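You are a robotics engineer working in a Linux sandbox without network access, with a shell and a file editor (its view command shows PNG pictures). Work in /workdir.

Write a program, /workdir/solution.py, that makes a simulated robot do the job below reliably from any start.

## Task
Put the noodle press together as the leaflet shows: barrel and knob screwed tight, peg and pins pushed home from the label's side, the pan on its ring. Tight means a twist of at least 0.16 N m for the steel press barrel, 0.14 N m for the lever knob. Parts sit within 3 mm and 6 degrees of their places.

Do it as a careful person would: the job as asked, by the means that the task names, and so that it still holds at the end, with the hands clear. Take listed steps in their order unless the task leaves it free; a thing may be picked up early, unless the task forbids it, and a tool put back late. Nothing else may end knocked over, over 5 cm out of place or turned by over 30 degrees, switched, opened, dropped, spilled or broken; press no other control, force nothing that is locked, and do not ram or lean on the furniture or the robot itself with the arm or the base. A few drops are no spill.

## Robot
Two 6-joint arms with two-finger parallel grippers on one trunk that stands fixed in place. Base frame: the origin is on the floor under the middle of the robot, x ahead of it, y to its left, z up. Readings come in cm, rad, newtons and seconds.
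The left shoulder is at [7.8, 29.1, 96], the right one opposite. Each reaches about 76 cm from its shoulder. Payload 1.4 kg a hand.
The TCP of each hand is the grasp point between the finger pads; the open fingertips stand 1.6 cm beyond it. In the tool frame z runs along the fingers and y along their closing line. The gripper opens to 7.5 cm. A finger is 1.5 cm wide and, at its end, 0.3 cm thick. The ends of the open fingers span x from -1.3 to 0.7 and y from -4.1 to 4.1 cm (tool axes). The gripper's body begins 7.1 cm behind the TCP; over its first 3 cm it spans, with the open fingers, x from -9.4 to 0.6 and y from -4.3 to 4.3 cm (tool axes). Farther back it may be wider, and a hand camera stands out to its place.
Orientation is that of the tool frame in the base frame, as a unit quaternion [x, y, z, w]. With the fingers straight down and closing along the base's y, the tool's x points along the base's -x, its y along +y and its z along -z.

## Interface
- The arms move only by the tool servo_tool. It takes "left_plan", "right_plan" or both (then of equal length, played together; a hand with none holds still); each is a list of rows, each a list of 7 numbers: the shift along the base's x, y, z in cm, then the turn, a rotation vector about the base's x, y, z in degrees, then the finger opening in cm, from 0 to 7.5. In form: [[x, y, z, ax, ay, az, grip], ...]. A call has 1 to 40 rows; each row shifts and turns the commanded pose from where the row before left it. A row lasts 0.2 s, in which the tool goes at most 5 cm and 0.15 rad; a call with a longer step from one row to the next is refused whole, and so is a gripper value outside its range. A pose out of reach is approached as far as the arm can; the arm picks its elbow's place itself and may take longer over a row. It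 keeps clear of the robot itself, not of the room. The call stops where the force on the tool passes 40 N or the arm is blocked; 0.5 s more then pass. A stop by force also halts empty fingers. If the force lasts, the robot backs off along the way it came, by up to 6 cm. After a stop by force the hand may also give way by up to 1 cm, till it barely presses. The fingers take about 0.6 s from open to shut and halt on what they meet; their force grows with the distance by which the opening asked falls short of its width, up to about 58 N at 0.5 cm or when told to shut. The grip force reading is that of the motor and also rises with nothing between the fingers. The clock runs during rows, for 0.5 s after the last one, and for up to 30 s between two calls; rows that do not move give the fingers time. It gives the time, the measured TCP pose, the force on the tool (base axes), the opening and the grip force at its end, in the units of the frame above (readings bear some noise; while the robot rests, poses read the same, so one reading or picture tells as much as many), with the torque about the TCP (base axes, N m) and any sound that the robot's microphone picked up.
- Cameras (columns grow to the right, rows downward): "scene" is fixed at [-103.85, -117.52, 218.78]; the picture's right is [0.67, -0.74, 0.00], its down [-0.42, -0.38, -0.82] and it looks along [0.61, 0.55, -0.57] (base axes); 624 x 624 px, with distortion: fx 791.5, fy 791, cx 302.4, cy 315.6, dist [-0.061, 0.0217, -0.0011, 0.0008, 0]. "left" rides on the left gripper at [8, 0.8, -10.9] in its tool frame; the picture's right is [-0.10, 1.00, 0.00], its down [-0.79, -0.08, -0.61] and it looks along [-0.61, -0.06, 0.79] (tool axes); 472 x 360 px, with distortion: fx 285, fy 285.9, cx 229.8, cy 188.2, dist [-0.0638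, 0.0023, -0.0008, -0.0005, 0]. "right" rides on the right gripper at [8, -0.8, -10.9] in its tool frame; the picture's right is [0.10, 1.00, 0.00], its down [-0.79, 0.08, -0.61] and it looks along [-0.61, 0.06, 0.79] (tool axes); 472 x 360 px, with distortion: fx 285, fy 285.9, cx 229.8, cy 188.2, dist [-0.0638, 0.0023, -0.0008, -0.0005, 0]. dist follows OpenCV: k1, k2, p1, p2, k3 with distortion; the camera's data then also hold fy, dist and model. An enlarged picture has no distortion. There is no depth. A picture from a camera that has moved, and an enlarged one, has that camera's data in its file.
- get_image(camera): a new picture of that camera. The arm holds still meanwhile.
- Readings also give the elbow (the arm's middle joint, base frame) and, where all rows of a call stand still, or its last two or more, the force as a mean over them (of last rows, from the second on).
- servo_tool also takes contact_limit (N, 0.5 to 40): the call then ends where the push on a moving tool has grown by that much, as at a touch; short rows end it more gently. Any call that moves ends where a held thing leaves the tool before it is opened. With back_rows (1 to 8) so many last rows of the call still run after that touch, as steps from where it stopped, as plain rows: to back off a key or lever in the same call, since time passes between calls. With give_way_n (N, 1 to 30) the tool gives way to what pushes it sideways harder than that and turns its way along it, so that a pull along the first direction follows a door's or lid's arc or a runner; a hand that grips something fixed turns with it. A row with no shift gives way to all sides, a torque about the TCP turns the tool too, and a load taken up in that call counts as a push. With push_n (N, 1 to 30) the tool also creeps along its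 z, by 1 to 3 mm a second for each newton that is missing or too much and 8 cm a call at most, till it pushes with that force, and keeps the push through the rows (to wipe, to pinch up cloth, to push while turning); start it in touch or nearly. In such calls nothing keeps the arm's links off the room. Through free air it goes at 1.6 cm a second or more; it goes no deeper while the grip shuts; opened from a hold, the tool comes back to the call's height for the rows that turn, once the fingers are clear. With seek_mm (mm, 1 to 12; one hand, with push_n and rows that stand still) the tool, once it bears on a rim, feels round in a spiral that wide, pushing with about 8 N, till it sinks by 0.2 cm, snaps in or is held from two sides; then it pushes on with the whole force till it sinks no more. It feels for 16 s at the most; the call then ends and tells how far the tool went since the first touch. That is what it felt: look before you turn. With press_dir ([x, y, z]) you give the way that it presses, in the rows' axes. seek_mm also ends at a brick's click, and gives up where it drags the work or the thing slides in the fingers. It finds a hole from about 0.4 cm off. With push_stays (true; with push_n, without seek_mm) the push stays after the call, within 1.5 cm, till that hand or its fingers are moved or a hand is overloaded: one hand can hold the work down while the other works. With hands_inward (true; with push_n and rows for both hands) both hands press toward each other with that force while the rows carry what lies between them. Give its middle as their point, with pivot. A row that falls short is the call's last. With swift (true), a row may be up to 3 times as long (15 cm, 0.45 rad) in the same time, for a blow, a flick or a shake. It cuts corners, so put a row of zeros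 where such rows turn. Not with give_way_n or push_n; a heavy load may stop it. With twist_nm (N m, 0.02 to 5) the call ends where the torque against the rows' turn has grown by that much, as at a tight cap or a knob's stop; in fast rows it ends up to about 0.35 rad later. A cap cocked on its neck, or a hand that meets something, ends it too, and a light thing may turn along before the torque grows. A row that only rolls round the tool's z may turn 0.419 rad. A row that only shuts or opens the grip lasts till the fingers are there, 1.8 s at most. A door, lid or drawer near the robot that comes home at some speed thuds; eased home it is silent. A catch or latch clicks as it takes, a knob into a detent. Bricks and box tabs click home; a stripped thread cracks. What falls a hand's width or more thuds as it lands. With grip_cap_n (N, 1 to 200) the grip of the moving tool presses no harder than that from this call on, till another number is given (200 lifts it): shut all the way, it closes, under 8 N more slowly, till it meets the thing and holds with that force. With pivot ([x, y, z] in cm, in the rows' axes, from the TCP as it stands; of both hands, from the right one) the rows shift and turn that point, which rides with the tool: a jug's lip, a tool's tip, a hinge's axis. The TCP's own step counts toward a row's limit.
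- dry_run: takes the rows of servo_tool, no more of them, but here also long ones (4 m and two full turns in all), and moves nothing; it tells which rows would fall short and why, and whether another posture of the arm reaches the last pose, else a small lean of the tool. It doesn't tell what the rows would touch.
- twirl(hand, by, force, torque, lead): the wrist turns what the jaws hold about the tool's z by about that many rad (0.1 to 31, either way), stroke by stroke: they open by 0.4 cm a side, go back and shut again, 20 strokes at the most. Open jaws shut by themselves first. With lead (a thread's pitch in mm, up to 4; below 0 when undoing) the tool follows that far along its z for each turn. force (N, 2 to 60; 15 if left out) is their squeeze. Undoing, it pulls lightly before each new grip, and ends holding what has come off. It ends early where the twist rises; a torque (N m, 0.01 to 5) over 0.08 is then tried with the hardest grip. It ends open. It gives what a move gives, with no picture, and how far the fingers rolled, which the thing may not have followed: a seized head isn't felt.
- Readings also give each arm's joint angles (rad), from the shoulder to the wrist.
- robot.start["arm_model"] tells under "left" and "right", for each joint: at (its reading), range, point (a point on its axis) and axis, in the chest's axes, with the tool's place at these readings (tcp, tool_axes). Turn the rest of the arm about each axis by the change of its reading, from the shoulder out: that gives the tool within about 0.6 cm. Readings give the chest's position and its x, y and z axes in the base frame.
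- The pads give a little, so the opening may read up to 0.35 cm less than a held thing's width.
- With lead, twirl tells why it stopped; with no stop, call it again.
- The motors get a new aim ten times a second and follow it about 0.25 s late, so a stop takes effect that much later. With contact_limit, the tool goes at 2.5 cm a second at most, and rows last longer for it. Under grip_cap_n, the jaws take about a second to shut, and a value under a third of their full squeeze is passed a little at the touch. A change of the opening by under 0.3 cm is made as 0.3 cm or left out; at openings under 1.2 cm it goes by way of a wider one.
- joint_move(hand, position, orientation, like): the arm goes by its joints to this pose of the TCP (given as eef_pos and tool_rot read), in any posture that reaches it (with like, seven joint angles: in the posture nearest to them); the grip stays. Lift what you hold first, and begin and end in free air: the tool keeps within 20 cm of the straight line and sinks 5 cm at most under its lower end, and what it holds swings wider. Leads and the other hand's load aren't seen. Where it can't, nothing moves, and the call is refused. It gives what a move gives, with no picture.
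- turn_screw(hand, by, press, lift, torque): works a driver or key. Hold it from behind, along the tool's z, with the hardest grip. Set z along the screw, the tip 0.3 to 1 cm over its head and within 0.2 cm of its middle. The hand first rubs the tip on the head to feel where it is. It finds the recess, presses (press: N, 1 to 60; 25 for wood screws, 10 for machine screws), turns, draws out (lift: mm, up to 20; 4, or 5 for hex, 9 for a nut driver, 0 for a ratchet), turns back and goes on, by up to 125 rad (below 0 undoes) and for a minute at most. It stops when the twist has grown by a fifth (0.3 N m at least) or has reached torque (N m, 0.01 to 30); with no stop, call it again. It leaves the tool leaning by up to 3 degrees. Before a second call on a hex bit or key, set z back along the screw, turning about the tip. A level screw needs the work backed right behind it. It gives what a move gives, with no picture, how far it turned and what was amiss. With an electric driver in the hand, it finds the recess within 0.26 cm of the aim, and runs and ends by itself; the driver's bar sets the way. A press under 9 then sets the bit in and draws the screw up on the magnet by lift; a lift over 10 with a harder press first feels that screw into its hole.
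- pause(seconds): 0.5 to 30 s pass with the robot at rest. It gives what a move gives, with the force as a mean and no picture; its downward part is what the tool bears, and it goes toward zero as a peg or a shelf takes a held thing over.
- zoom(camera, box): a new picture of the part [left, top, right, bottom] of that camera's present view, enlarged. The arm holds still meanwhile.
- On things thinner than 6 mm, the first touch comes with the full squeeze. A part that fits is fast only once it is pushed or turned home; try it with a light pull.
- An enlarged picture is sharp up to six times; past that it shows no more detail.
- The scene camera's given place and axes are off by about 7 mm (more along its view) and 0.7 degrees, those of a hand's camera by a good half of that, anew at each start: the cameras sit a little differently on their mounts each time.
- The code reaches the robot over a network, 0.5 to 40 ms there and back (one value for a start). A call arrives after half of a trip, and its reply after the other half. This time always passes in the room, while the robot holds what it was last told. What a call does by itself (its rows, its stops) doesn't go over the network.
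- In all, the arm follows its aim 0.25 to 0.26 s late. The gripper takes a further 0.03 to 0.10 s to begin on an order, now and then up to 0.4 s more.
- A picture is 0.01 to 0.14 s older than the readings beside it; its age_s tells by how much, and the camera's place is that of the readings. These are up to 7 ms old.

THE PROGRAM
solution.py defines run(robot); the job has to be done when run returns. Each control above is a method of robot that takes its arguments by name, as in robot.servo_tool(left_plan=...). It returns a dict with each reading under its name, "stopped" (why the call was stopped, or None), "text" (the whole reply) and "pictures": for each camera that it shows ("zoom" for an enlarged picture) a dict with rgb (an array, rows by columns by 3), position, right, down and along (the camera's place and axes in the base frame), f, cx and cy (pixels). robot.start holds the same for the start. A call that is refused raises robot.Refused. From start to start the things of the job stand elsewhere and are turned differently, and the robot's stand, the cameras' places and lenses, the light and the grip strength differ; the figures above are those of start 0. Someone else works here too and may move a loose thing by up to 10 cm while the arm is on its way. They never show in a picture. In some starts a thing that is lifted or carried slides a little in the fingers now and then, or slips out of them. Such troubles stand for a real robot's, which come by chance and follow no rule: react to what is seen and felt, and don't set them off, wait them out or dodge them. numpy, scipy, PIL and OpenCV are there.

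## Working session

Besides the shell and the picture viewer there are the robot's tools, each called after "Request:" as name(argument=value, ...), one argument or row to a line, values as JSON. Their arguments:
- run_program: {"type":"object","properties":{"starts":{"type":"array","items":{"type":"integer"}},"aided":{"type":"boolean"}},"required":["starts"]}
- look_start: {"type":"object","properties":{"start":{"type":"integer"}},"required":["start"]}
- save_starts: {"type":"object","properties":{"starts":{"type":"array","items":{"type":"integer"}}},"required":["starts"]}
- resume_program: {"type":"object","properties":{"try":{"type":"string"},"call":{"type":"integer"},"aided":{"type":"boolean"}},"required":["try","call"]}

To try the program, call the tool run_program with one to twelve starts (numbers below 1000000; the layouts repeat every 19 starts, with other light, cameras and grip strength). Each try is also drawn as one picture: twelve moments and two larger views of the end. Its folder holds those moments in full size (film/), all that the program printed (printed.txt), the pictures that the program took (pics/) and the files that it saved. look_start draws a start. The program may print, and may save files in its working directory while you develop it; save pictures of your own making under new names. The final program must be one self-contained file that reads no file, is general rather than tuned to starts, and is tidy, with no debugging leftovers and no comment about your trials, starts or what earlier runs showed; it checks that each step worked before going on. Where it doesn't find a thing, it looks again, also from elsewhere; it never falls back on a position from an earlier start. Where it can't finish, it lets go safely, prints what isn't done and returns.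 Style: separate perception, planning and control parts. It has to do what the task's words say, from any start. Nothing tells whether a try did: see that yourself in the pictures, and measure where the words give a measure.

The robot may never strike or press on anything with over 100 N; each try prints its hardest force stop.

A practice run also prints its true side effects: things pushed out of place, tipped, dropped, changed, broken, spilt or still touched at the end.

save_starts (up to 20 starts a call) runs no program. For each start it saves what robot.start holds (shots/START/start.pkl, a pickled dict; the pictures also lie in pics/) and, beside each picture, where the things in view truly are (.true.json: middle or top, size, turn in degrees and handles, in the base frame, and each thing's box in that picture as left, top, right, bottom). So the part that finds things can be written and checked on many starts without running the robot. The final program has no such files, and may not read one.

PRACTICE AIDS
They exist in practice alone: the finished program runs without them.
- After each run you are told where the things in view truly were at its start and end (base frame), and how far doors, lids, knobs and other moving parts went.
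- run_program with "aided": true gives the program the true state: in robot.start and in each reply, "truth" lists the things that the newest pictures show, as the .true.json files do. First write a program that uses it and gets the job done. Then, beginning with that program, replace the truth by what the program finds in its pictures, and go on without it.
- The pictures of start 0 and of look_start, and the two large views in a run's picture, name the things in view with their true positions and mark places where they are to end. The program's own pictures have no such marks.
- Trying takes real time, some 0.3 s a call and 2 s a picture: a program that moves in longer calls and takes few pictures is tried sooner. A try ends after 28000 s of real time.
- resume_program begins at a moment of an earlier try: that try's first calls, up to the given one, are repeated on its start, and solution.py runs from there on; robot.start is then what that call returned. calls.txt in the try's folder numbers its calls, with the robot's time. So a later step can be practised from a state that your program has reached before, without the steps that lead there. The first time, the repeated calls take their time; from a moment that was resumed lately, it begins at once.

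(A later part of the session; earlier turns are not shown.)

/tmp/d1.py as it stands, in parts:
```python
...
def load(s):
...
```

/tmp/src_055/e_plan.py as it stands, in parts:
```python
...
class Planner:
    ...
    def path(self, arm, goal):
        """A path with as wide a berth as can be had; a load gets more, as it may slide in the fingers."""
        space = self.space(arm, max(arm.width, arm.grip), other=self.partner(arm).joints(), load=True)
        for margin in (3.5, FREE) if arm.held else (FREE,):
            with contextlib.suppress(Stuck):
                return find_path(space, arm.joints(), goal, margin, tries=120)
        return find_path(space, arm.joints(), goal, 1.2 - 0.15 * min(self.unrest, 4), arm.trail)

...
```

```bash
cd /workdir && sed -n 2700,3165p solution.py
```

```text
        return offset / max(len(guides), 1)

    def way(self, arm, step):
        """The tool's poses on its part's way into the press, and the part's tip on the tool."""
        held = arm.held.local()
        return self.room.stand.pose() @ moved(step.way, self.guidance(step)) @ inv(held), apply(held, step.tip)

    def shortfall(self, arm, step):
        way, tip = self.way(arm, step)
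        return pose_error(arm.tool(), way[-1], tip)[:3] @ self.inward(step)

    def watch(self, arm, step, point=None):
        """Bring the other hand's camera to where it sees the part meet the press, or a point of the press, from a new side."""
        other, inward = self.rig.other(arm), self.inward(step)
        way = self.way(arm, step)[0] if arm.held else np.array([arm.tool()] * 2)
        self.focus = apply(self.room.stand.pose(), apply(step.way[1], step.tip) if point is None else point)
        points = self.focus - np.outer([-0.2, 1.5, 4.0] if arm.held and step.kind in DRIVEN else [-0.1, 0.7, 1.7], inward)
        eyes = [(way[1] @ arm.camera)[:3, 3]] + [p.pose()[:3, 3] for p in self.sights if p.camera == other.hand][:1]
        other.grip = 0.0
        self.go(other, self.planner.view(other, points, (16, 40), [unit(self.focus - eye) for eye in eyes] + [0.6 * inward],
                                         [self.room.seated.get(step.name)], arm.calibration.inverse(way),
                                         lowest=30 if step.kind == "pin" else 12))

    def look(self, *arms):
        """Add a picture and a close-up from each of these hands to the sights that still hold."""
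        wide = [self.rig.picture(arm.hand) for arm in arms]
        earlier = [p for p in self.sights if not any(p.stance is arm.stance for arm in arms)]
        self.sights = wide + [self.rig.close_up(p, self.focus) for p in wide] + earlier[-4:]

    def measure(self, arm, step, body, spread):
        """Fit the press, the parts that guide a step, and its own part to the sights, all as one arm reads its pose."""
        stand, slacks = self.room.stand, [p.stance.slack for p in self.sights if p.camera != arm.hand]
        for slack in slacks:
            slack.spread = spread6(0.25, 0.4)
        stand_on_bench(stand, on_bench(*place_of(stand.pose())), spread6((0.4, 0.4, 0.2), (0.3, 0.3, 1.5)))
        body.loosen(spread)
        guides = [self.room.seated[name] for name in step.guides]
        found = fit_jointly(self.sights, [stand, *guides, body], self.room.bodies, slacks)
        if max(quality * (count > 25) for quality, count in (found[b] for b in [stand, *guides])) < 0.4:
            self.room.lose(stand)
            raise Stuck("the stand is not where it was")
        return found[body]

    def line_up(self, arm, step):
        """Bring the held part to wait before its place, in that of its like turns which suits the arm best."""
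        stand, body, other = self.room.stand, arm.held, self.rig.other(arm)
        for _ in range(3):
            costs = self.planner.seat_costs(arm, step, body, inv(body.local())[None], np.array([arm.held_width]),
                                            stand.pose(), leeway=0.7 if step.kind in DRIVEN else 0.5)[0]
            if np.isinf(costs.min()):
                break
            body.rest = body.rest @ inv(SYMMETRY[step.kind][costs.argmin()])
            self.begin_way(arm, stand.pose() @ step.route @ inv(body.local()))
            self.sights = []
            self.watch(arm, step.stages[0])
            self.look(arm, other)
            slid = self.check_hold(arm, self.sights)
            if step.kind in SCREWED and body.local()[2, 2] > -np.cos(6 * DEG):
                break
            if slid < 1.2:
                self.measure(arm, step.stages[0], body, HELD_SPREAD)
                return
        self.put_away(arm)
        raise Stuck("the %s sits badly in the fingers" % body.kind)

    def approach(self, arm, step, aside=np.zeros(3)):
        """One joint alone moves the tip along a sure line, as friction locks the others.

        Gives the pose to hover at, that joint's step for each cm inward, and the line's direction."""
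        way, tip = self.way(arm, step)
        q = arm.calibration.inverse(moved(way[1], aside + (step.hover + 0.1) * self.inward(step)))
        if np.isnan(q).any():
            raise Stuck("out of the %s arm's reach" % arm.hand)
        slopes = jacobian(arm.hand, q, tip)[:3, :3].T
        joint = np.abs(unit(slopes) @ self.inward(step)).argmax()
        lead = np.eye(6)[joint] / (slopes[joint] @ self.inward(step))
        return arm.calibration.forward(q - (step.hover + 0.1) * lead), lead, unit(slopes[joint])

    def aim(self, arm, step, aside):
        """Bring the held part to hover right before its place, till a new look changes little."""
        for looks in range(5):
            if looks:
                self.look(arm, self.rig.other(arm))
                self.measure(arm, step, arm.held, 0.5 * HELD_SPREAD)
            (target, _, line), tip = self.approach(arm, step, aside), self.way(arm, step)[1]
            miss = pose_error(arm.tool(), target, tip)
            if norm(pose_error(arm.tool(), target)[:3]) > 0.7:
                self.rig.glide(arm, target, pace=0.6)
            self.rig.settle(arm, target, tip, 0.3, 1.3, axis=line, along=0.5, spin=step.spin, tries=3)
            left = self.rig.settle(arm, target, tip, step.aim, 2.0, axis=line, along=0.3, spin=step.spin, tries=12)
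            if looks and left < 2 and norm(np.cross(miss[:3], line)) < 0.2 and norm(miss[3:]) < 3 * DEG:
                break

    def off_line(self, arm, step):
        """The shift that would bring the part's tip onto its way, in the directions in which that is narrow."""
        (way, tip), axes = self.way(arm, step), self.room.stand.pose()[:3, :3]
        return axes @ (step.narrow * (pose_error(arm.tool(), way[2], tip)[:3] @ axes))

    def touch(self, arm, step, wanted):
        """Advance the part till it is no more than wanted short of its seat, or stays on the rim."""
        lead, short, lag = self.approach(arm, step)[1], self.shortfall(arm, step), 0.0
        first = max(short - step.depth - 0.25, 0.1)
        self.rig.follow({arm: arm.joints() + np.outer([0.5, 1.0], first * lead)}, free=False)
        for _ in range(12):
            before, short = short, self.shortfall(arm, step)
            lag = (lag + 0.2 - (before - short)) * (before - short < 0.15)
            if short < wanted or lag > (0.3 if short < step.depth + 0.2 else 0.7):
                break
            self.rig.nudge(arm, 0.2 * lead)

    def stir(self, arm, step, push, sway):
        """Sway the part's tip on the rim, and lean it toward its line while it is pushed inward; forces in N."""
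        inward, tip, off = self.inward(step), self.way(arm, step)[1], self.off_line(arm, step)
        across, wrenches = np.cross(inward, self.room.stand.pose()[:3, 0]), []
        for i in range(20):
            side = sway * turn(inward, 0.7 * abs(i - 9))[:3, :3] @ across + off / max(norm(off), 0.15)
            wiggle = arm.wrench(side, tip) + np.r_[0, 0, 0, 0.33 * np.sin(1.1 * i) * inward] * (step.kind not in DRIVEN)
            wrenches.append(min((19 - i) / 3, 1) * wiggle + arm.wrench(push * inward, tip))
        self.rig.press({arm: (np.tile(arm.joints(), (20, 1)), np.array(wrenches))})

    def feel_in(self, arm, step):
        """Bring the part's tip to the rim and, with a stir if need be, past it; tells whether it has passed."""
        wanted = max(step.depth - 0.45, 0.1)
        self.touch(arm, step, wanted)
        if step.kind in SCREWED:
            return norm(self.off_line(arm, step)) < 0.5
        for push, sway, reach in STIRS[:step.stirs]:
            if self.shortfall(arm, step) > wanted and norm(self.off_line(arm, step)) < reach:
                self.stir(arm, step, push, sway)
        if step.kind not in DRIVEN:
            return self.shortfall(arm, step) < max(wanted, 0.35) and norm(self.off_line(arm, step)) < 0.6
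        self.sights = []
        self.look(arm, self.rig.other(arm))
        self.measure(arm, step, arm.held, 0.3 * HELD_SPREAD)
        return self.shortfall(arm, step) < step.depth - 0.25 and norm(self.off_line(arm, step)) < 0.25

    def push_in(self, arm, step):
        """Advance a part that has passed the rim with as much force as it takes; tells whether it is home."""
        (*_, goal), tip = self.way(arm, step)
        inward, force, sliding, short = self.inward(step), 0.0, 0.0, self.shortfall(arm, step)
        berth = self.room.stand.pose()[:3, :3] @ step.berth
        for _ in range(24):
            before, aim = short, max(short - 1.2, -0.25)
            target = moved(goal, berth * (aim > 0.3) - aim * inward)
            self.rig.press({arm: (self.rig.line(arm, [target], 0.4), arm.wrench(force * inward, tip))})
            short = self.shortfall(arm, step)
            sliding = force if before - short > 0.3 else sliding
            most = sliding + step.firm if short < 0.2 else 24.0 if short < step.depth - 0.7 else 10.0
            if before - short < 0.1 and force >= most or short < (-0.45 if step.firm else 0.3):
                break
            force = np.clip(force + min(5 * (short - aim - 0.15), 4) + 4 * (short < 0.2), 0, max(most, force))
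        for force in (2.0, 3.5, 5.0) if berth.any() and short < 0.35 else ():
            self.rig.press({arm: (self.rig.line(arm, [goal], 0.4), arm.wrench(-force * unit(berth), tip))})
            if pose_error(goal, arm.tool(), tip)[:3] @ unit(berth) < 0.05:
                break
        return short < 0.35 and (short > -0.45 or not step.firm)

    def back_up(self, arm, step):
        """Bring the other hand's fingertips to the far face of the press; gives its pose and their point."""
        other, stand, inward = self.rig.other(arm), self.room.stand, self.inward(step)
        tool, touch = self.planner.backing(other, step, arm.calibration.inverse(self.way(arm, step)[0][1:]))
        other.grip = BACKINGS[step.name][1]
        self.go(other, other.calibration.inverse(moved(tool, 4.0 * inward)))
        self.rig.glide(other, moved(tool, 1.5 * inward), pace=0.8)
        other.stance.slack.spread = spread6(0.3, 0.4)
        fit([self.rig.picture(other.hand)], [stand, *self.room.seated.values()], self.room.bodies, [other.stance.slack], fixed=True)
        tool = tool @ inv(twist(other.stance.slack.value))
        self.rig.glide(other, moved(tool, 0.3 * inward), pace=0.5)
        self.rig.settle(other, moved(tool, 0.2 * inward), touch, within=0.25, angle=2.0, axis=inward, along=0.15, tries=3)
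        return tool, touch

    def drive(self, arm, step):
        """Push a peg or pin in while the other hand pushes back; tells whether it is felt, or else seen, to be home."""
        (*_, goal), tip = self.way(arm, step)
        other, inward, short = self.rig.other(arm), self.inward(step), self.shortfall(arm, step)
        tool, touch = self.back_up(arm, step)
        body, force, balance = arm.held, 0.0, 0.0
        try:
            for _ in range(60):
                before, target = short, moved(goal, -max(short - 0.5, -0.3) * inward)
                self.rig.press({arm: (self.rig.line(arm, [target], 0.3), arm.wrench(force * inward, tip)),
                                other: (other.joints()[None], other.wrench(-max(force + balance, 0) * inward, touch))})
                miss = pose_error(arm.tool(), goal, tip)[:3]
                yielded = pose_error(tool, other.tool(), touch)[:3] @ inward
                short = miss @ inward + max(yielded, 0) * (force > 3)
                balance = np.clip(balance + 4 * (yielded - np.clip(yielded, -0.35, 0.15)) * (force > 0), -3, 5)
                stalled = before - short < 0.2
                if stalled and short < 0.25 and force >= np.clip(body.drag + step.firm, 12, 26):
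                    return True
                if stalled and force >= 30 or norm(np.cross(miss, inward)) > 0.8 or yielded > 1.2:
                    break
                force, body.drag = force + 2.0 * stalled, force if short > 0.5 else body.drag
        finally:
            self.rig.relax(arm, other)
            self.rig.glide(other, moved(other.tool(), 4.0 * inward), free=False)
        self.look_anew(arm, step, step.seat[:3, 3] - 0.3 * step.inward)
        return self.shortfall(arm, step) < 0.17

    def is_caught(self, arm):
        """Whether the held part withstands being lifted off its thread and led to either side."""
        places, along, lift = [], self.room.stand.pose()[:3, 0], 0.5 * Z
        self.rig.relax(arm)
        tool = arm.tool()
        for offset in (lift, lift + 0.9 * along, lift - 0.9 * along, lift, 0.3 * lift):
            self.rig.glide(arm, moved(tool, offset), pace=0.5, free=False)
            places.append(arm.tool()[:3, 3] @ along)
        return places[1] - places[2] < 0.9

    def screw(self, arm, step):
        """Turn the part on stroke by stroke till it withstands the tightening torque; tells whether the thread took.

        The torque swings the lever through its play, so the last grip closes across the press and draws it back."""
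        body, goal, stand = arm.held, self.way(arm, step)[0][-1], self.room.stand.pose()
        seat, grasp, down = goal @ body.local(), inv(body.local()), np.r_[-3 * Z, 0, 0, 0]
        self.park(self.rig.other(arm))
        back, on = self.planner.roll_range(arm, goal, arm.held_width + 1.6, [body])
        crosswise = max(np.linspace(back, max(on - 0.5, back), 20),
                        key=lambda angle: abs((seat @ turn(Z, -angle) @ grasp)[:3, 1] @ stand[:3, 1]))

        def rolled():
            return wrap(yaw_of(goal) - yaw_of(arm.tool()) - (back + on) / 2) + (back + on) / 2

        def arc(start, end, pace, height):
            angles = np.linspace(start, end, int(abs(end - start) / pace) + 2)
            return arm.calibration.inverse(np.array([moved(seat @ turn(Z, -a) @ grasp, height * Z) for a in angles]))

        def stroke(angles, **stops):
            """Turn on through some angles; tells whether the torque has come."""
            height = max((arm.tool() - goal)[2, 3], 0)
            for start, end in zip(angles, angles[1:]):
                self.rig.press({arm: (arc(start, end, 0.05, height)[1:], down)}, **stops)
                if norm((arm.tool() - goal)[:2, 3]) > 1.0:
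                    raise Stuck("the fingers walk off")
                if arm.torque[2] > TIGHT:
                    return True
            return False

        def resists():
            """Turn on as far as the wrist goes; where the robot stops for torque, try again slowly."""
            for _ in range(8):
                if rolled() > on - 0.15 or stroke(rolled() + 0.04 * np.arange(4)):
                    break
                if arm.torque[2] < 0.6 * TIGHT:
                    with contextlib.suppress(Halted):
                        stroke(np.linspace(rolled(), on, 2 + int((on - rolled()) / 1.9)), twist_nm=0.2)
            return arm.torque[2] > TIGHT or rolled() < on - 0.15

        def regrip(angle):
            self.rig.relax(arm)
            self.rig.set_grip(arm, arm.held_width + 1.6)
            self.rig.follow({arm: arc(rolled(), angle, 0.12, 0.3)}, free=False)
            self.rig.set_aim(arm, arm.aim)
            self.rig.set_grip(arm, 0.0)
            if not arm.holds():
                raise Stuck("the %s has left the fingers" % body.kind)

        arm.weight = 0.0
        for count in range(int(60 / max(on - back, 1.0))):
            tightens = resists()
            sunk = (arm.tool() - goal)[2, 3] < (-0.3 if self.fast else 0.15)
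            if not count and (sunk or not self.is_caught(arm)):
                return False
            self.fast = True
            if tightens:
                regrip(crosswise)
                if stroke(rolled() + 0.035 * np.arange(8)):
                    self.rig.relax(arm)
                    centred = moved(seat @ turn(Z, -rolled()) @ grasp, -stand[:3, :3] @ self.guidance(step))
                    centred[2, 3] = arm.tool()[2, 3]
                    self.rig.settle(arm, centred, within=0.08, angle=3.0, along=0.4, spin=20.0, tries=5)
                    self.rig.press({arm: (np.tile(arm.joints(), (2, 1)), 2 * down)})
                    return True
            regrip(back)
        raise Stuck("the %s does not tighten" % body.kind)

    def look_anew(self, arm, step, point=None):
        """After a touch, measure the held part afresh and from a new side."""
        self.watch(arm, step, point)
        self.sights = []
        self.look(arm, self.rig.other(arm))
        if point is None and self.check_hold(arm, self.sights) > 1.2:
            raise Stuck("the %s has shifted in the fingers" % step.kind)
        self.measure(arm, step, arm.held, HELD_SPREAD)

    def enter(self, arm, step):
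        """Take the held part through one stage of its way, with new aims as long as it stays on the rim."""
        finish = self.screw if step.kind in SCREWED else self.drive if step.kind in DRIVEN else self.push_in
        for attempt in range(8):
            inward = self.inward(step)
            if not self.fast:
                self.aim(arm, step, np.cross(inward, self.planner.random.normal(size=3)) * 0.015 * attempt)
            passed = self.fast or self.feel_in(arm, step)
            home = passed and finish(arm, step)
            self.fast = passed and step.kind in GRIPPED and self.shortfall(arm, step) < step.depth - 1.2
            if home or self.fast and attempt > 1 and self.shortfall(arm, step) < 1.2:
                return
            if not self.fast:
                self.rig.relax(arm)
                out = step.depth + step.hover + 0.2 - self.shortfall(arm, step)
                self.rig.glide(arm, moved(arm.tool(), -out * inward), pace=0.4, free=False)
                if step.kind in SCREWED:
                    self.line_up(arm, step)
                else:
                    self.look_anew(arm, step)
        raise Stuck("the %s does not go in" % step.name)

    def set_on(self, arm, step):
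        """Lower a part that only rests on its place, with a look at each height; one that is down is just slid."""
        is_down = norm(pose_error(arm.tool(), self.way(arm, step)[0][-1])[:3]) < 1.5
        for height in (0.0,) if is_down else (0.7, 0.2, 0.0):
            (*_, goal), tip = self.way(arm, step)
            self.rig.glide(arm, moved(goal, height * Z), pace=0.6, free=height > 0)
            self.rig.settle(arm, moved(goal, height * Z), tip, within=0.06 + 0.2 * height, angle=1.3, along=0.2)
            if height:
                self.look(arm, self.rig.other(arm))
                self.measure(arm, step, arm.held, 0.5 * HELD_SPREAD)

    def insert(self, arm, step):
        """Take the held part to its seat and let go. On trouble, draw it out again unless it is fast."""
        try:
            if len(step.stages) > 1 and self.shortfall(arm, step.stages[0]) > 0.3:
                self.enter(arm, step.stages[0])
                self.watch(arm, step)
            (self.set_on if step.kind == "pan" else self.enter)(arm, step)
        except (Stuck, self.rig.robot.Refused):
            self.rig.relax(*self.arms.values())
            if arm.held is None:
                raise
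            if arm.holds() and not self.fast and (step.kind not in GRIPPED or self.shortfall(arm, step) > step.depth - 1.5):
                self.rig.glide(arm, *self.room.stand.pose() @ step.route[1::-1] @ inv(arm.held.local()), free=False)
            else:
                self.release(arm, step)
            raise
        self.release(arm, step)

    def release(self, arm, step):
        short = np.clip(self.shortfall(arm, step), 0, step.depth) * (step.kind not in SCREWED)
        arm.held.put(moved(step.seat, -short * step.inward), spread6(0.3, 3), carrier=self.room.stand)
        self.room.seated[step.name] = arm.held
        self.let_go(arm, step.opening, 4.0)

    def inspect(self, arm, step):
        """Look at a part in the press, if need be from several sides; gives how far it is off its seat, in cm.

        What a peg or pin stands proud counts twice, as it may work further out."""
        body, looks, in_view, self.sights = self.room.seated[step.name], [], False, []
        believed = body.local()
        for attempt in range(3):
            if attempt or step.kind in SCREWED + DRIVEN + ("pan",):
                self.watch(arm, step, apply(believed, np.zeros(3) if step.kind in DRIVEN else body.shape.middle))
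            body.put(believed if attempt < 2 or looks else step.seat, SEATED_SPREAD.get(step.kind, spread6(0.3, 3)), carrier=self.room.stand)
            self.look(*[self.rig.other(arm)] if attempt else self.arms.values())
            quality, count = self.measure(arm, step, body, body.error.spread * (1 + (in_view and not looks)))
            in_view = in_view or count > 25
            turned = untwist(inv(step.seat) @ body.local())[3:] * (1, step.kind not in DRIVEN, step.kind not in SCREWED)
            middle = apply(body.local(), step.middle) - apply(step.seat, step.middle)
            if quality > 0.35:
                proud = -2 * (middle @ step.inward) * (step.kind in DRIVEN)
                looks.append((max(norm(middle), proud, norm(turned) / (18 * DEG)), body.local()))
                if looks[-1][0] < step.tolerance or len(looks) == 2:
                    break
        if not looks:
            if in_view:
                self.room.lose(self.room.seated.pop(step.name))
            raise Stuck("the %s is not seen in the press" % step.name)
        off, pose = min(looks, key=lambda look: look[0])
        body.put(pose, spread6(0.1, 1), carrier=self.room.stand)
        return off

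    def retake(self, step):
        """Grip a part again that is in the press."""
        body = self.room.seated[step.name]
        transfer = self.planner.mending(body, step)
        arm = transfer.arm
        arm.grip = transfer.width + step.opening
        self.begin_way(arm, backed(body.pose() @ transfer.grasp, 4.0)[None])
        self.watch(arm, step, apply(body.local(), body.shape.middle))
        self.inspect(arm, step)
        self.close_on(transfer)
        self.take_up(transfer)
        del self.room.seated[step.name]
        return arm

    def confirm(self, arm, step, tolerance):
        """Count a step as done only if its part is seen on its seat."""
        self.done.discard(step.name)
        if self.inspect(arm, step) > tolerance:
            raise Stuck("the %s is off its seat" % step.name)
        self.room.seated[step.name].put(step.seat, PLAY.get(step.kind, spread6(0.04, 0.3)), carrier=self.room.stand)
        self.done.add(step.name)

    def install(self, step):
        """One try at a step. A part that is left off its seat is taken again on the next; one that is done is looked at."""
        if step.name in self.done:
            self.sights = []
            self.watch(self.arms["right"], step, step.seat[:3, 3] - 0.5 * step.inward)
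            return self.confirm(self.arms["left"], step, step.tolerance)
        mending = step.name in self.room.seated
        if mending:
            arm = self.retake(step)
        else:
            arm = next((a for a in self.arms.values() if a.held), None)
            wants_new_grasp = self.attempt % 3 == 2
            if arm and (arm.held.kind != step.kind or wants_new_grasp):
                self.put_away(arm)
            arm = arm if arm and arm.held else self.fetch(step)
            self.line_up(arm, step)
        self.fast = mending and (step.kind in GRIPPED and self.shortfall(arm, step) < step.depth - 0.7 or step.kind in SCREWED)
        self.insert(arm, step)
        self.confirm(arm, step, step.tolerance + 0.05 * mending * self.attempt)

    # ---- the whole job

    def recover(self):
        """Press on nothing any more, notice what has left the fingers, and free what they have shut on unawares.

        A halt for which no slip accounts may have shifted the stand."""
        self.rig.relax(*self.arms.values())
        emptied = [arm for arm in self.arms.values() if arm.held and not arm.holds()]
        for arm in emptied:
            self.room.lose(arm.held)
            arm.held = None
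        if isinstance(self.trouble, Halted) and not emptied and self.room.stand:
            self.room.lose(self.room.stand)
        for arm in self.arms.values():
            if not arm.held and arm.width > arm.grip + 0.5:
                self.let_go(arm, 1.0, 3.0)
        self.trouble = None

    def persist(self, action, *arguments, tries=10):
        """Try something again and again, slower and less choosy, and find what has gone missing in between."""
        for attempt in range(tries):
            self.attempt, self.planner.unrest, self.rig.speed = attempt, 0.5 * attempt, 0.6 if attempt else 1.0
            try:
                if self.trouble:
                    self.recover()
                self.search()
                return action(*arguments)
            except (Stuck, self.rig.robot.Refused) as trouble:
                self.trouble = trouble
        raise self.trouble

    def stand_back(self):
        """Put down what is still held, and take both hands away from the work."""
        for action, arm in itertools.product((self.put_away, self.park), self.arms.values()):
            for _ in range(2):
                with contextlib.suppress(Stuck, self.rig.robot.Refused):
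                    self.persist(action, arm, tries=2)
                    break
                self.room.missing.clear()


def run(robot):
    job = Job(robot)
    try:
        job.persist(job.take_stock)
        job.persist(job.place_stand)
        for step in SEQUENCE:
            job.persist(job.install, step)
    except (Stuck, robot.Refused) as trouble:
        print("Gave up: %s." % trouble)
    finally:
        job.stand_back()
    undone = [step.name for step in STEPS if step.name not in job.done]
    print("Not done: %s." % ", ".join(undone) if undone else "The noodle press is put together.")
```

```bash
cd /workdir && sed -n 1,20p solution.py; grep -n "#" solution.py | cut -c1-170 | head -90; grep -n -i "start\b\|trial\|run \|debug\|todo\|print(" solution.py | cut -c1-160 | head -30
```

```text
"""Assemble the noodle press with two soft arms.

Parts of this file: geometry and part models, kinematics, perception, planning, control, the job.
Lengths are in cm, angles in rad, poses are 4 x 4 matrices in the base frame.
"""
import contextlib
import itertools
import re

import cv2
import numpy as np
from scipy.spatial import ConvexHull, cKDTree
from scipy.spatial.transform import Rotation

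# ======================================================================================
# Geometry
# ======================================================================================

BENCH = 74.0
X, Y, Z = np.eye(3)
15:# ======================================================================================
16:# Geometry
17:# ======================================================================================
215:# ======================================================================================
216:# Part models. Standing things have their origin under their middle; the peg and the pins
217:# lie along their y axis, tip ahead. The stand's post is at -x and its label at -y.
218:# ======================================================================================
309:# ======================================================================================
310:# Kinematics
311:# ======================================================================================
439:# ======================================================================================
440:# Perception 1: fitting the models' edges to pictures
441:# ======================================================================================
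565:# Paints: the hue in degrees, its spread, and the least depth of colour.
875:# ======================================================================================
876:# Perception 2: finding things anywhere on the bench by their colour and outline
877:# ======================================================================================
883:# The directions in a part that can point down when it lies still, the usual one first.
897:# The point by which a thing is looked for, where that is not its middle.
1119:# ======================================================================================
1120:# Perception 3: what is believed about the bench
1121:# ======================================================================================
1127:# The space that things may fill as long as their places are not known.
1225:# ======================================================================================
1226:# Planning 1: clearance and paths
1227:# ======================================================================================
1374:# ======================================================================================
1375:# Planning 2: grasps, and the ways of the parts into the press (in the stand's frame)
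1376:# ======================================================================================
1382:# Holds: the point between the pads, the closing line, the width there, how far the fingers
1383:# may reach below that point, and a cost.
1399:# Holds that only serve to move a part on the bench.
1519:# Where the other hand backs the press against a peg or pin: the face's y, the fingers' opening
1520:# and the turns of their closing line about the pin, from upright, in degrees.
1525:# ======================================================================================
1526:# Planning 3: views, transfers and the moving of the stand
1527:# ======================================================================================
2028:# ======================================================================================
2029:# Control
2030:# ======================================================================================
2296:# ======================================================================================
2297:# The job
2298:# ======================================================================================
2304:# Ever firmer stirs on a rim: the push and the sway (N), and how near to its line (cm) the tip has to be.
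2320:    # ---- moving about
2377:    # ---- looking
2489:    # ---- taking and putting down
2636:    # ---- moving the stand
2674:    # ---- putting a part into the press
3111:    # ---- the whole job
832:            for unknown, start in self.starts.items():
833:                unknown.value += step[start:start + len(unknown.value)]
843:    trials = [adjustment.match(p, b, bodies) for b, p in itertools.product(targets, pictures) if not p.enlarged]
844:    pairs = [(m.body, m.picture) for m in sorted(trials, key=lambda m: (m.picture.camera != lead, -m.quality ** 2 * m.count))]
865:    start = [u.value for u in unknowns]
867:        assign(unknowns, start)
1292:def find_path(space, start, goal, margin=FREE, trail=(), tries=500):
1296:    ends = np.array([start, goal])
1311:    if is_free(start, goal):
1312:        return [start, goal]
1314:    trees = [[[start]], [[goal]]]
1340:                dense = [start] + [q for a, b in zip(path, path[1:]) for q in np.linspace(a, b, 4)[1:]]
1341:                path, at = [start], 0
1971:                run = np.flatnonzero(np.cumprod(fits[at:]) * ends[at:] * ends[at])
1972:                run = run[run <= 7] if grasps.widths[i] > 3 else run
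1995:        start = place_of(self.room.stand.pose())
2002:        berth = min(2.0, footprint_gaps(start[None], fixed).min(initial=9) - 0.3)
2003:        swing = wrap(WORK_POSE[2] - start[2])
2006:            end = np.r_[WORK_POSE[:2], start[2] + (swing if self.random.random() < 0.8 else swing - np.sign(swing) * 2 * np.pi)]
2009:            corners = np.vstack([start, start + shares * (end - start) + aside, end])
2011:            places = np.vstack([start] + [np.linspace(a, b, 2 + int(n / 1.5))[1:]
2146:        self.arms = {hand: Arm(hand, robot.start) for hand in HANDS}
2922:        def arc(start, end, pace, height):
2923:            angles = np.linspace(start, end, int(abs(end - start) / pace) + 2)
2929:            for start, end in zip(angles, angles[1:]):
2930:                self.rig.press({arm: (arc(start, end, 0.05, height)[1:], down)}, **stops)
3160:        print("Gave up: %s." % trouble)
3164:    print("Not done: %s." % ", ".join(undone) if undone else "The noodle press is put together.")
```

```bash
cd /workdir && cat > /tmp/eps.py <<'E'
import glob,os,json,re,numpy as np,cv2,pickle
out=[]
for d in sorted(glob.glob('/workdir/runs/055_start*')):
    L=[l.split() for l in open(d+'/calls.txt') if l.split()[-1] in('get_image','zoom')]
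    fs=sorted((f for f in glob.glob(d+'/pics/*.png') if int(os.path.basename(f).split('_')[0])>0),key=lambda f:int(os.path.basename(f).split('_')[0]))
    s=''.join(f.split('_')[-1][0] for f in fs)
    eps=[m for m in re.finditer(r'(?<=[lr]{2})(lzlz(lz)?|rzrz(rz)?)(?!z)',s)]
    print(d[-3:],s[30:],[L[m.start()][0] for m in eps])
    out+=[(d[-3:],m.start(),L,fs) for m in eps]
pickle.dump(out,open('/tmp/eps.pkl','wb'))
E
python3 /tmp/eps.py
```

```text
188 llllllllllllllllllrzzlrzzlrzzllrzzlrzzlrzzllrzzlrzzlrzzllrzzlrzzlrzzrrrllrzzlrzzlrzzrrrllrzzlrzzlrzzrlrzzllrzzlrzzlrzzlrzzrrrllrzzlrzzlrzzrlrzzrrrllrzzlrzzlrzzrlrzzlrzzrrrllrzzlrzzlrzzrrrllrzzlrzzlrzzlrzzlrzzlllllllrrrlzlzlzllrzzlrzzlrzzlrzz ['1096']
189 llllllllllllllllllrrrlllllllrzzlrzzlrzzlrzzlrzzllrzzlrzzlrzzllrzzlrzzlrzzlrrrlrzzlllrrrlzlzlzllrzzlrzzlrzzlllllrrrlzlzlzllrzzlrzzlrzzlllllrzzlrzzlrzzrlrzzllllrrrlzlzlzllllrrrlzlzlzlllrrrlllllrzzlrzzlrzzlrzzrlllrrrrzrzrzrrrlllllrzzlrzzlrzzrlrzzrrrllrzzlrzzlrzzrlrzzlrzzrrrrrllrzzlrzzlrzzllrzzlrzzlrzzlrzzlrzzllrzzlrzzlrzzlrzz ['430', '517', '704', '741', '894']
190 lllllllllllllllllllllllllllrzzlrzzlrzzllrzzlrzzlrzzllrzzlrzzlrzzllrzzlrzzlrzzlrzzlrzzrrrllrzzlrzzlrzzllrzzlrzzlrzzrlrzzllrzzlrzzlrzzlrzzrrrllrzzlrzzlrzzrlrzzrrrllrzzlrzzlrzzrlrzzlrzzllrzzlrzzlrzzrrrllrzzllllrzzlrzzlrzzlrzzlrzzrzlrzzrzrlrzzlllllrzzlrzzlrzzlrzz []
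191 llllllllllllrzzlrzzlrzzllrzzlrzzlrzzrrlzzrlzzlrzzllrzzlrzzlrzzrlllrrllrzzlrzzlrzzlllllrzzlrzzlrzzrlrzzllrzzlrzzlrzzlrzzlrzzllrrrllrzzlrzzlrzzrlrzzlllllrzzlrzzlrzzrlrzzlrzzlllllllrzzlrzzlrzzlllllrzzlrzzlrzzlrzzlrzzrzlrzzrzrlrzzlllllrzzlrzzlrzzlrzz []
192 lllrrrllllllrrrrlllllllllllllrzzlrzzlrzzllrzzlrzzlrzzllrzzlrzzlrzzllrzzlrzzlrzzlrzzlrzzrrrllrzzlrzzlrzzlrzzlrzzlllllrzzlrzzlrzzrlrzzrrlzzrlzzrlzzlrzzrrrllrzzlrzzlrzzrlrzzrrrllrzzlrzzlrzzrlrzzlrzzrrrllrzzlrzzlrzzrrrllrzzlrzzlrzzlrzzlrzzllrzzlrzzlrzzlrzz []
193 llllllrlllrrrlzlzlzrrrllllllllllrrlzzrlzzlrzzllrzzlrzzlrzzlrzzllrzzlrzzlrzzlrzzlrzzlrzzllrzzlrzzlrzzlrzzlrzzllrzzlrzzlrzzrrrlllllrzzlrzzlrzzrlrzzllrzzlrzzlrzzlrzzlllllrzzlrzzlrzzrlrzzllllllrzzlrzzlrzzrlrzzlrzzrrrllrzzlrzzlrzzlllllrzzlrzzlrzzlrzzlrzzrzlrzzrzrlrzzlllllrzzlrzzlrzzlrzz ['136']
194 lllllllllllllllzlzlzllrzzlrzzlrzzlllllrzzlrzzlrzzllrzzlrzzlrzzrrrllrzzlrzzlrzzrrrllrzzlrzzlrzzrrrllrzzlrzzlrzzrlrzzllrzzlrzzlrzzlrzzrrrllrzzlrzzlrzzrlrzzlllllrzzlrzzlrzzrlrzzlrzzrrrllrzzlrzzlrzzrrrllrzzlrzzlrzzlrzzlrzzllrzzlrzzlrzzlrzzrzlrzzlrzz ['124']
195 llllllllllllzlzlzlllllllllllrzzlrzzlrzzllrzzlrzzlrzzllrzzlrzzlrzzllrzzlrzzlrzzllrzzlrzzlrzzlllllrzzlrzzlrzzrlrzzllrzzlrzzlrzzlrzzrrrllrzzlrzzlrzzrlrzzrrrllrzzlrzzlrzzrlrzzlrzzrrrrrllrzzlrzzlrzzlllllrzzlrzzlrzzlrzzlrzzrzlrzzrzrlrzzllrzzlrzzlrzzlrzz ['122']
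196 lllllllllrrrrrrrrrlllrrrlllllllllrlllrrrrzrzrzrrlzzrlzzlrzzllrzzlrzzlrzzllrzzlrzzlrzzllrzzlrzzlrzzllrzzlrzzlrzzrrrllrzzlrzzlrzzrlrzzrzlrzzrzrlrzzllrzzlrzzlrzzlrzzllrzzlrzzlrzzrlrzzrrrllrzzlrzzlrzzrlrzzlrzzrrrrrllrzzlrzzlrzzlllllrzzlrzzlrzzlrzzlrzzrzllrzzlrzzlrzzlrzz ['219']
197 llllllllllllllllrzzlrzzlrzzllrzzlrzzlrzzllrzzlrzzlrzzllrzzlrzzlrzzlrzzlrzzlrzzlrzzlrzzrlllrrrrzrzrzrrrllrzzlrzzlrzzlllllrzzlrzzlrzzrlrzzllllrrrlzlzlzlllrrrrrrllrzzlrzzlrzzlrzzllrzzlrzzlrzzrlrzzllllrrrrzrzrzrrrllrzzlrzzlrzzrlrzzlrzzrrrrrllrzzlrzzlrzzlllllrzzlrzzlrzzlrzzrzlrzzrzrlrzzlrzzlllllrzzlrzzlrzzlrzz ['432', '631', '870']
198 llllllllllllllllllllllrzzlrzzlrzzllrzzlrzzlrzzllrzzlrzzlrzzllrzzlrzzlrzzlrzzlllllrzzlrzzlrzzllrzzlrzzlrzzrlrzzllrzzlrzzlrzzlrzzlrzzlllllrzzlrzzlrzzrlrzzlllllrzzlrzzlrzzrlrzzlrzzrrrllrzzlrzzlrzzlllllrzzlrzzlrzzlrzzlrzzlllllrzzlrzzlrzzlrzz []
199 llllllllllllllllllrzzlrzzlrzzlllllllrrrlzlzlzlllllrzzlrzzlrzzllrzzlrzzlrzzllrzzlrzzlrzzllrzzlrzzlrzzrrrllrzzlrzzlrzzlrzzrlrzzlllllrzzlrzzlrzzlrzzlllllrzzlrzzlrzzrlrzzlllllrzzlrzzlrzzrlrzzlrzzrrrllrzzlrzzlrzzllrzzlrzzlrzzlrzzlrzzllrzzlrzzlrzzlrzzrzlrzzrzlrzz ['230']
```

```bash
cd /workdir && cat > /tmp/eps2.py <<'E'
import pickle,cv2,numpy as np,sys
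out=pickle.load(open('/tmp/eps.pkl','rb'))
for name,part in (('/tmp/v.png',out[:7]),('/tmp/v2.png',out[7:])):
    rows=[]
    for s,i,L,fs in part:
        wide=[k for k in range(i) if 'zoom' not in fs[k]]
        ims=[]
        for k in wide[-11:-5]+[i+1]:
            im=cv2.resize(cv2.imread(fs[k]),(260,200),interpolation=cv2.INTER_AREA); im=(255*(im/255.)**.75).astype(np.uint8)
            cv2.putText(im,s+' '+L[k][0]+fs[k].split('_')[-1][0],(3,14),0,.5,(0,255,255),1); ims.append(im)
        rows.append(np.hstack(ims))
    cv2.imwrite(name,np.vstack(rows))
E
python3 /tmp/eps2.py
```

```text
(no output)
```

View /tmp/v.png

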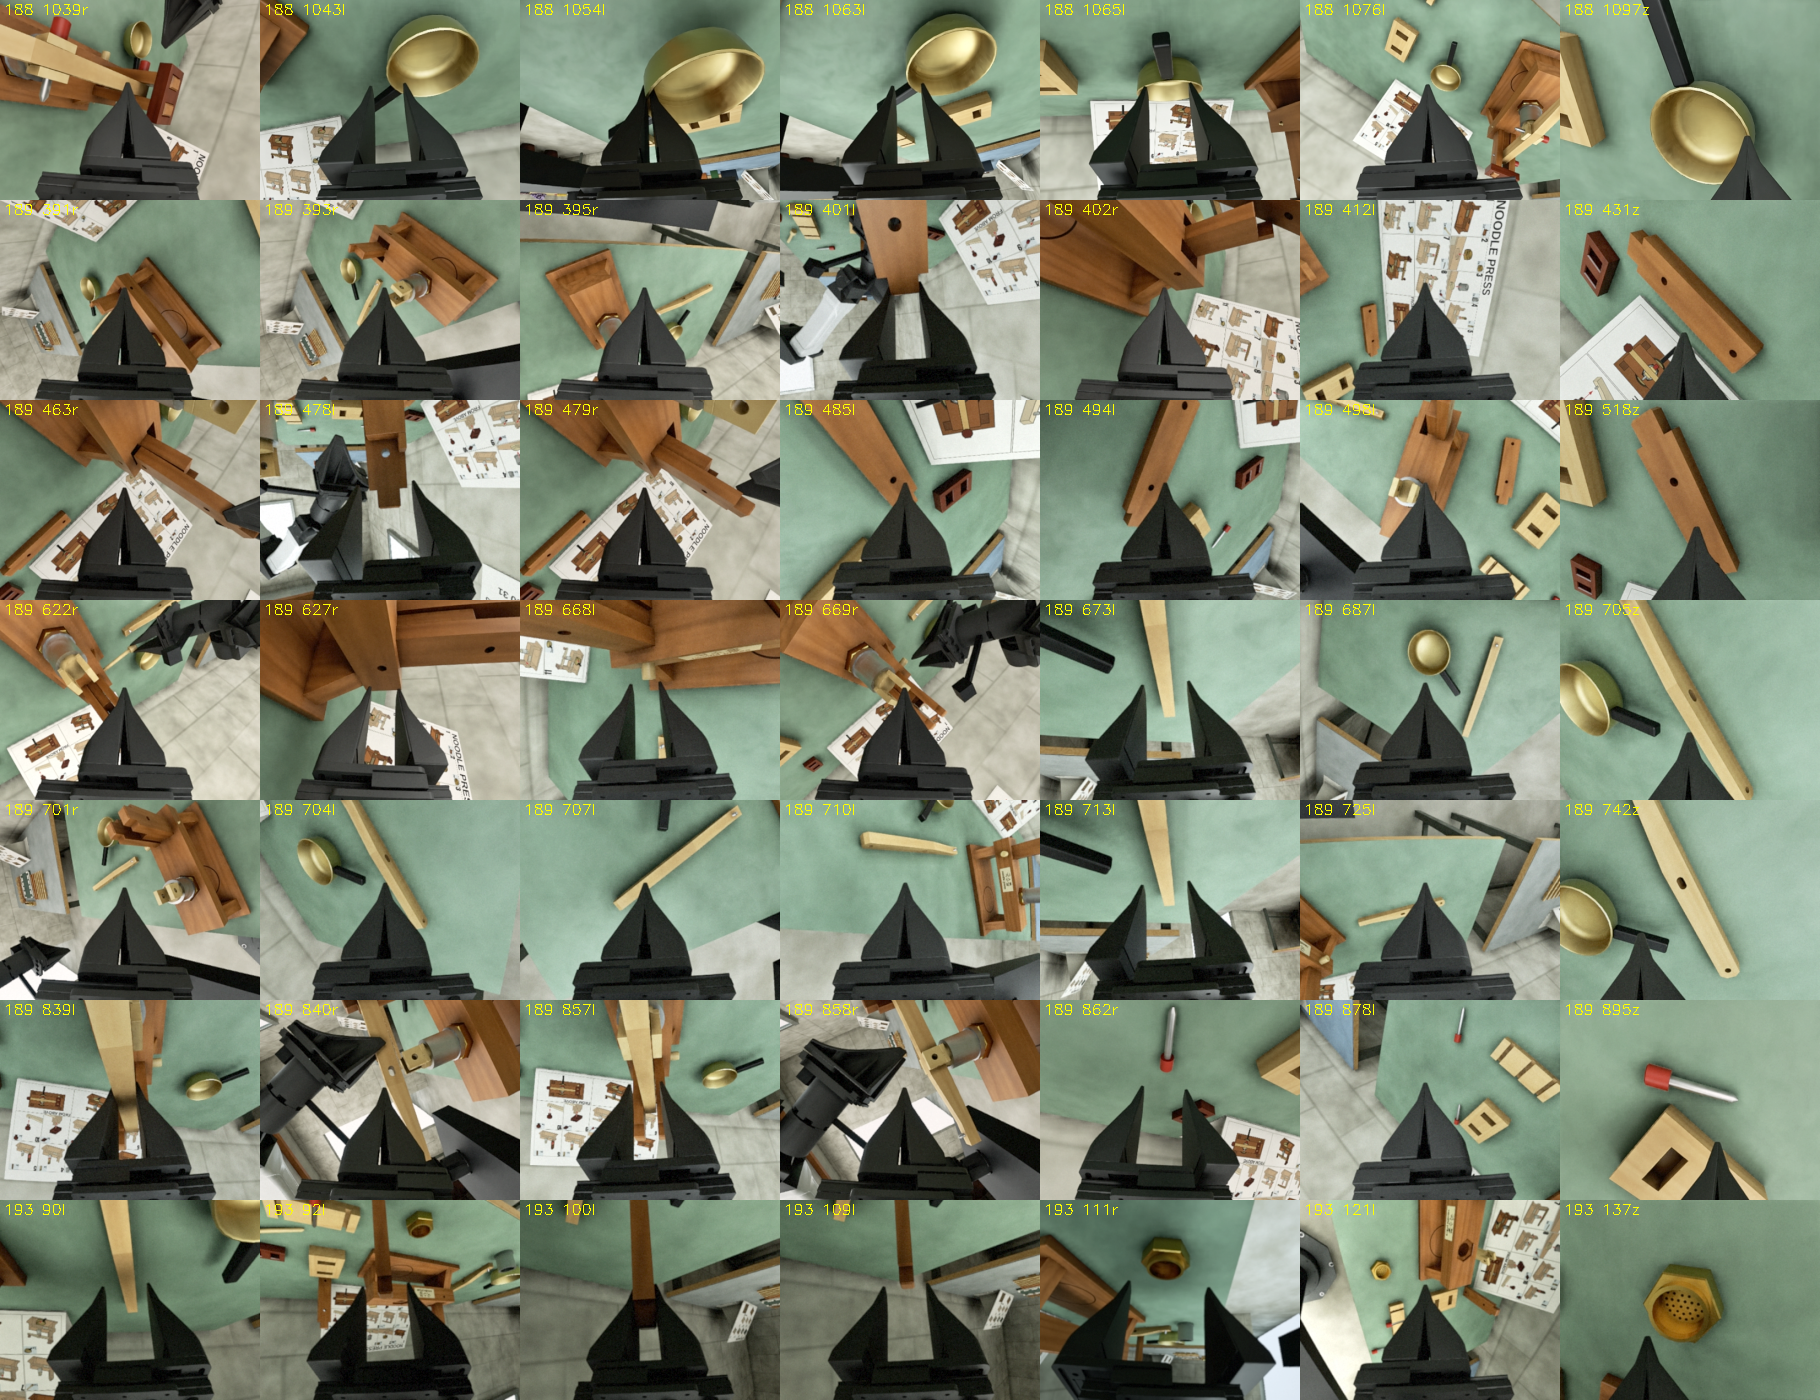

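View /tmp/v2.png

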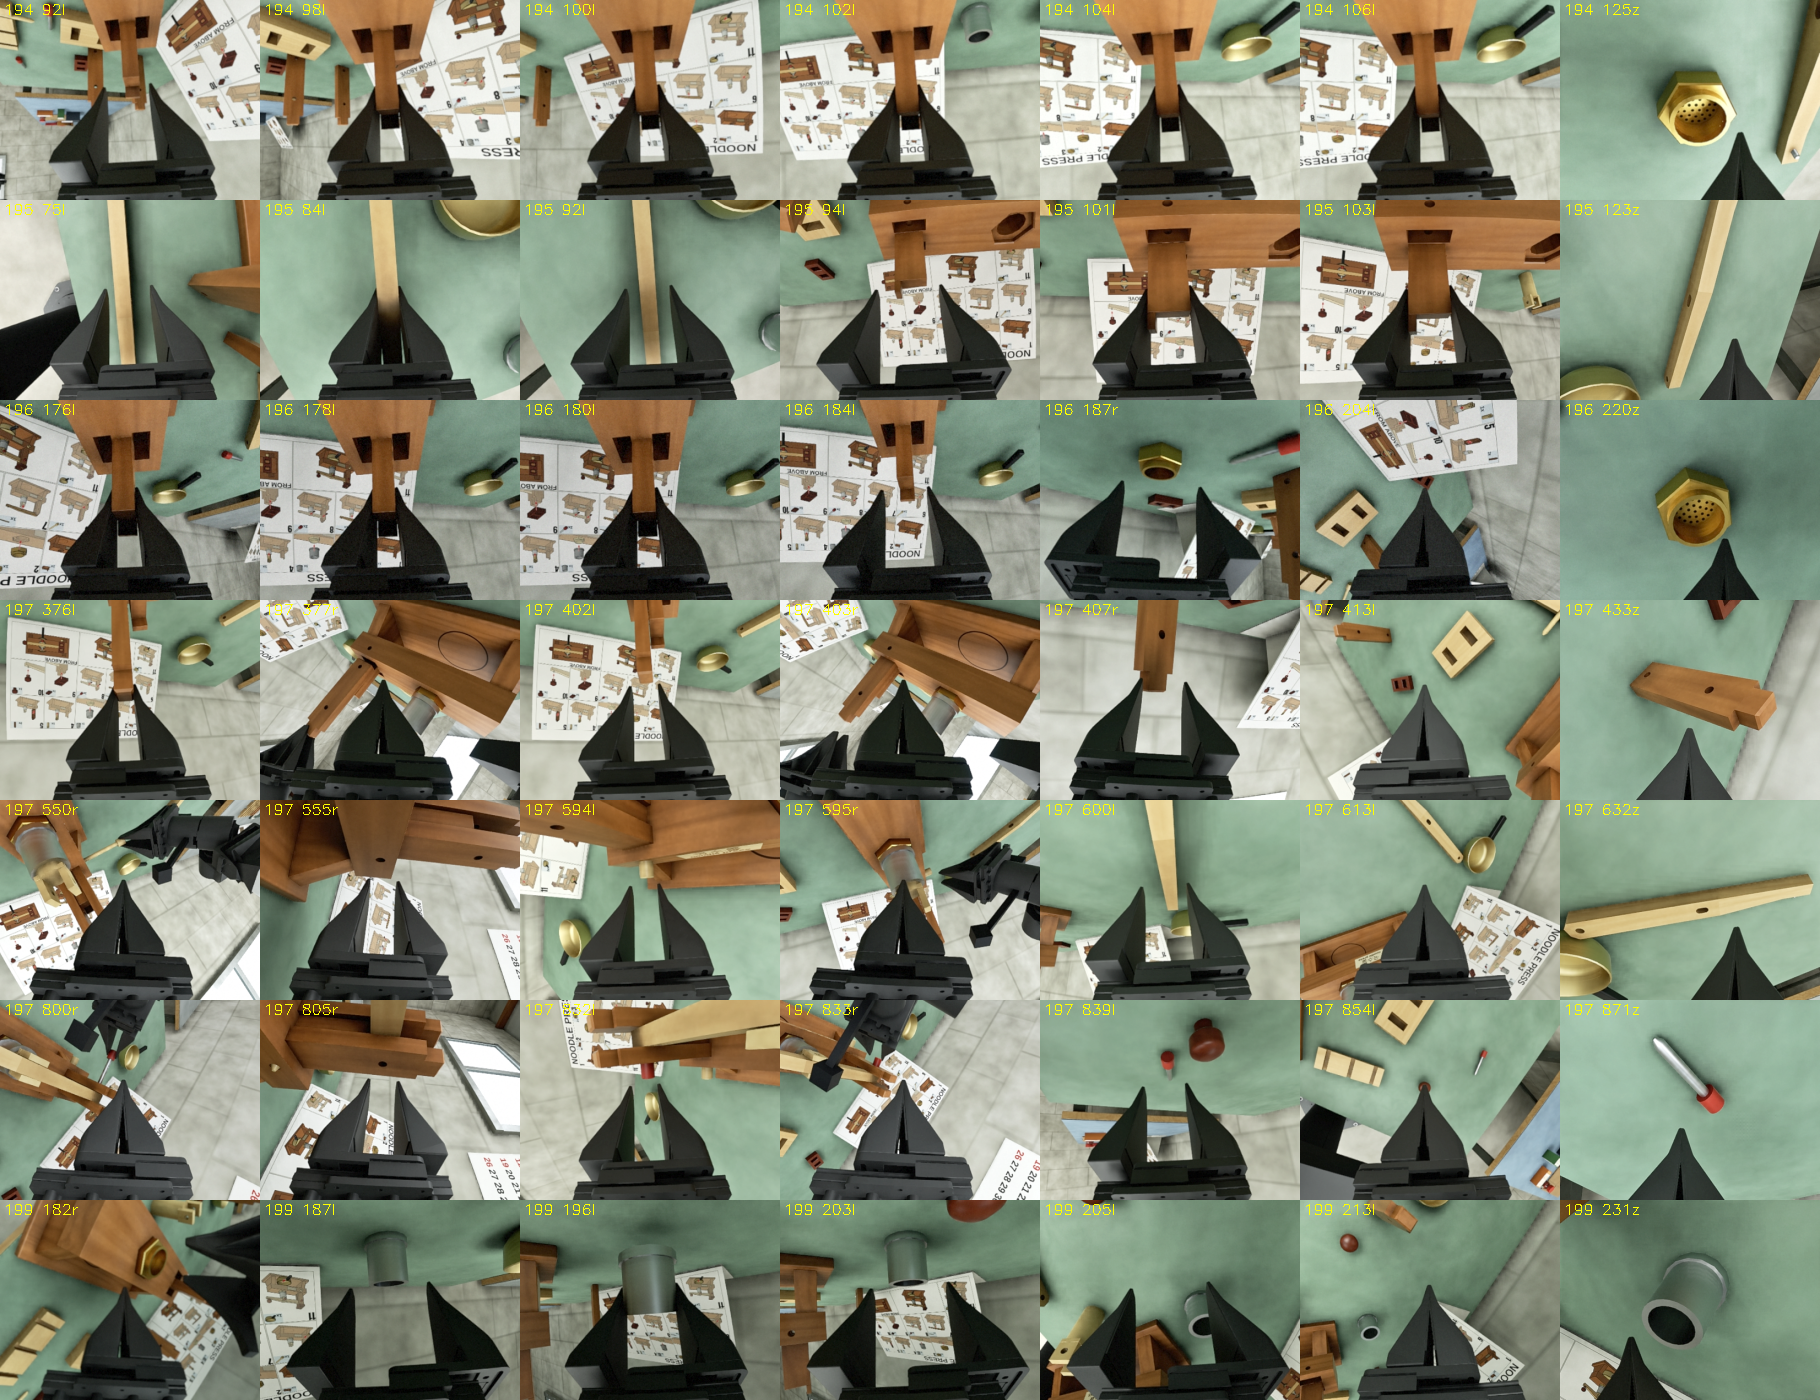

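```bash
cd /workdir && cmp solution.py runs/055_start199/solution.py && cmp solution.py /tmp/final_055.py && echo same && python3 -c "import solution; print(solution.run)"
python3 - <<'E'
import numpy as np
T={188:((36.1,25.2,-159),(37.5,21.8)),189:((35.5,25.0,-159),(36.9,21.5)),190:((36.8,25.2,-158),(38.4,21.8)),191:((35.7,24.1,-155),(37.3,20.7)),192:((35.3,24.3,-156),(36.9,20.8)),193:((36.1,25.2,-158),(37.4,21.6)),194:((35.4,24.8,-156),(37.0,21.4)),195:((35.9,23.7,-155),(37.6,20.4)),196:((36.8,25.2,-159),(38.3,21.8)),197:((36.3,24.9,-157),(38.0,21.5)),198:((36.6,25.0,-157),(38.0,21.6)),199:((35.6,25.0,-159),(36.9,21.6))}
for s,((x,y,a),d) in T.items():
    a=np.radians(a); print(s,'pan off its ring by %.2f cm'%np.hypot(x-3.72*np.sin(a)-d[0],y+3.72*np.cos(a)-d[1]))
E
```

```text
same
<function run at 0x7f44fed57a60>
188 pan off its ring by 0.10 cm
189 pan off its ring by 0.07 cm
190 pan off its ring by 0.21 cm
191 pan off its ring by 0.04 cm
192 pan off its ring by 0.13 cm
193 pan off its ring by 0.18 cm
194 pan off its ring by 0.09 cm
195 pan off its ring by 0.15 cm
196 pan off its ring by 0.18 cm
197 pan off its ring by 0.25 cm
198 pan off its ring by 0.06 cm
199 pan off its ring by 0.08 cm
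```

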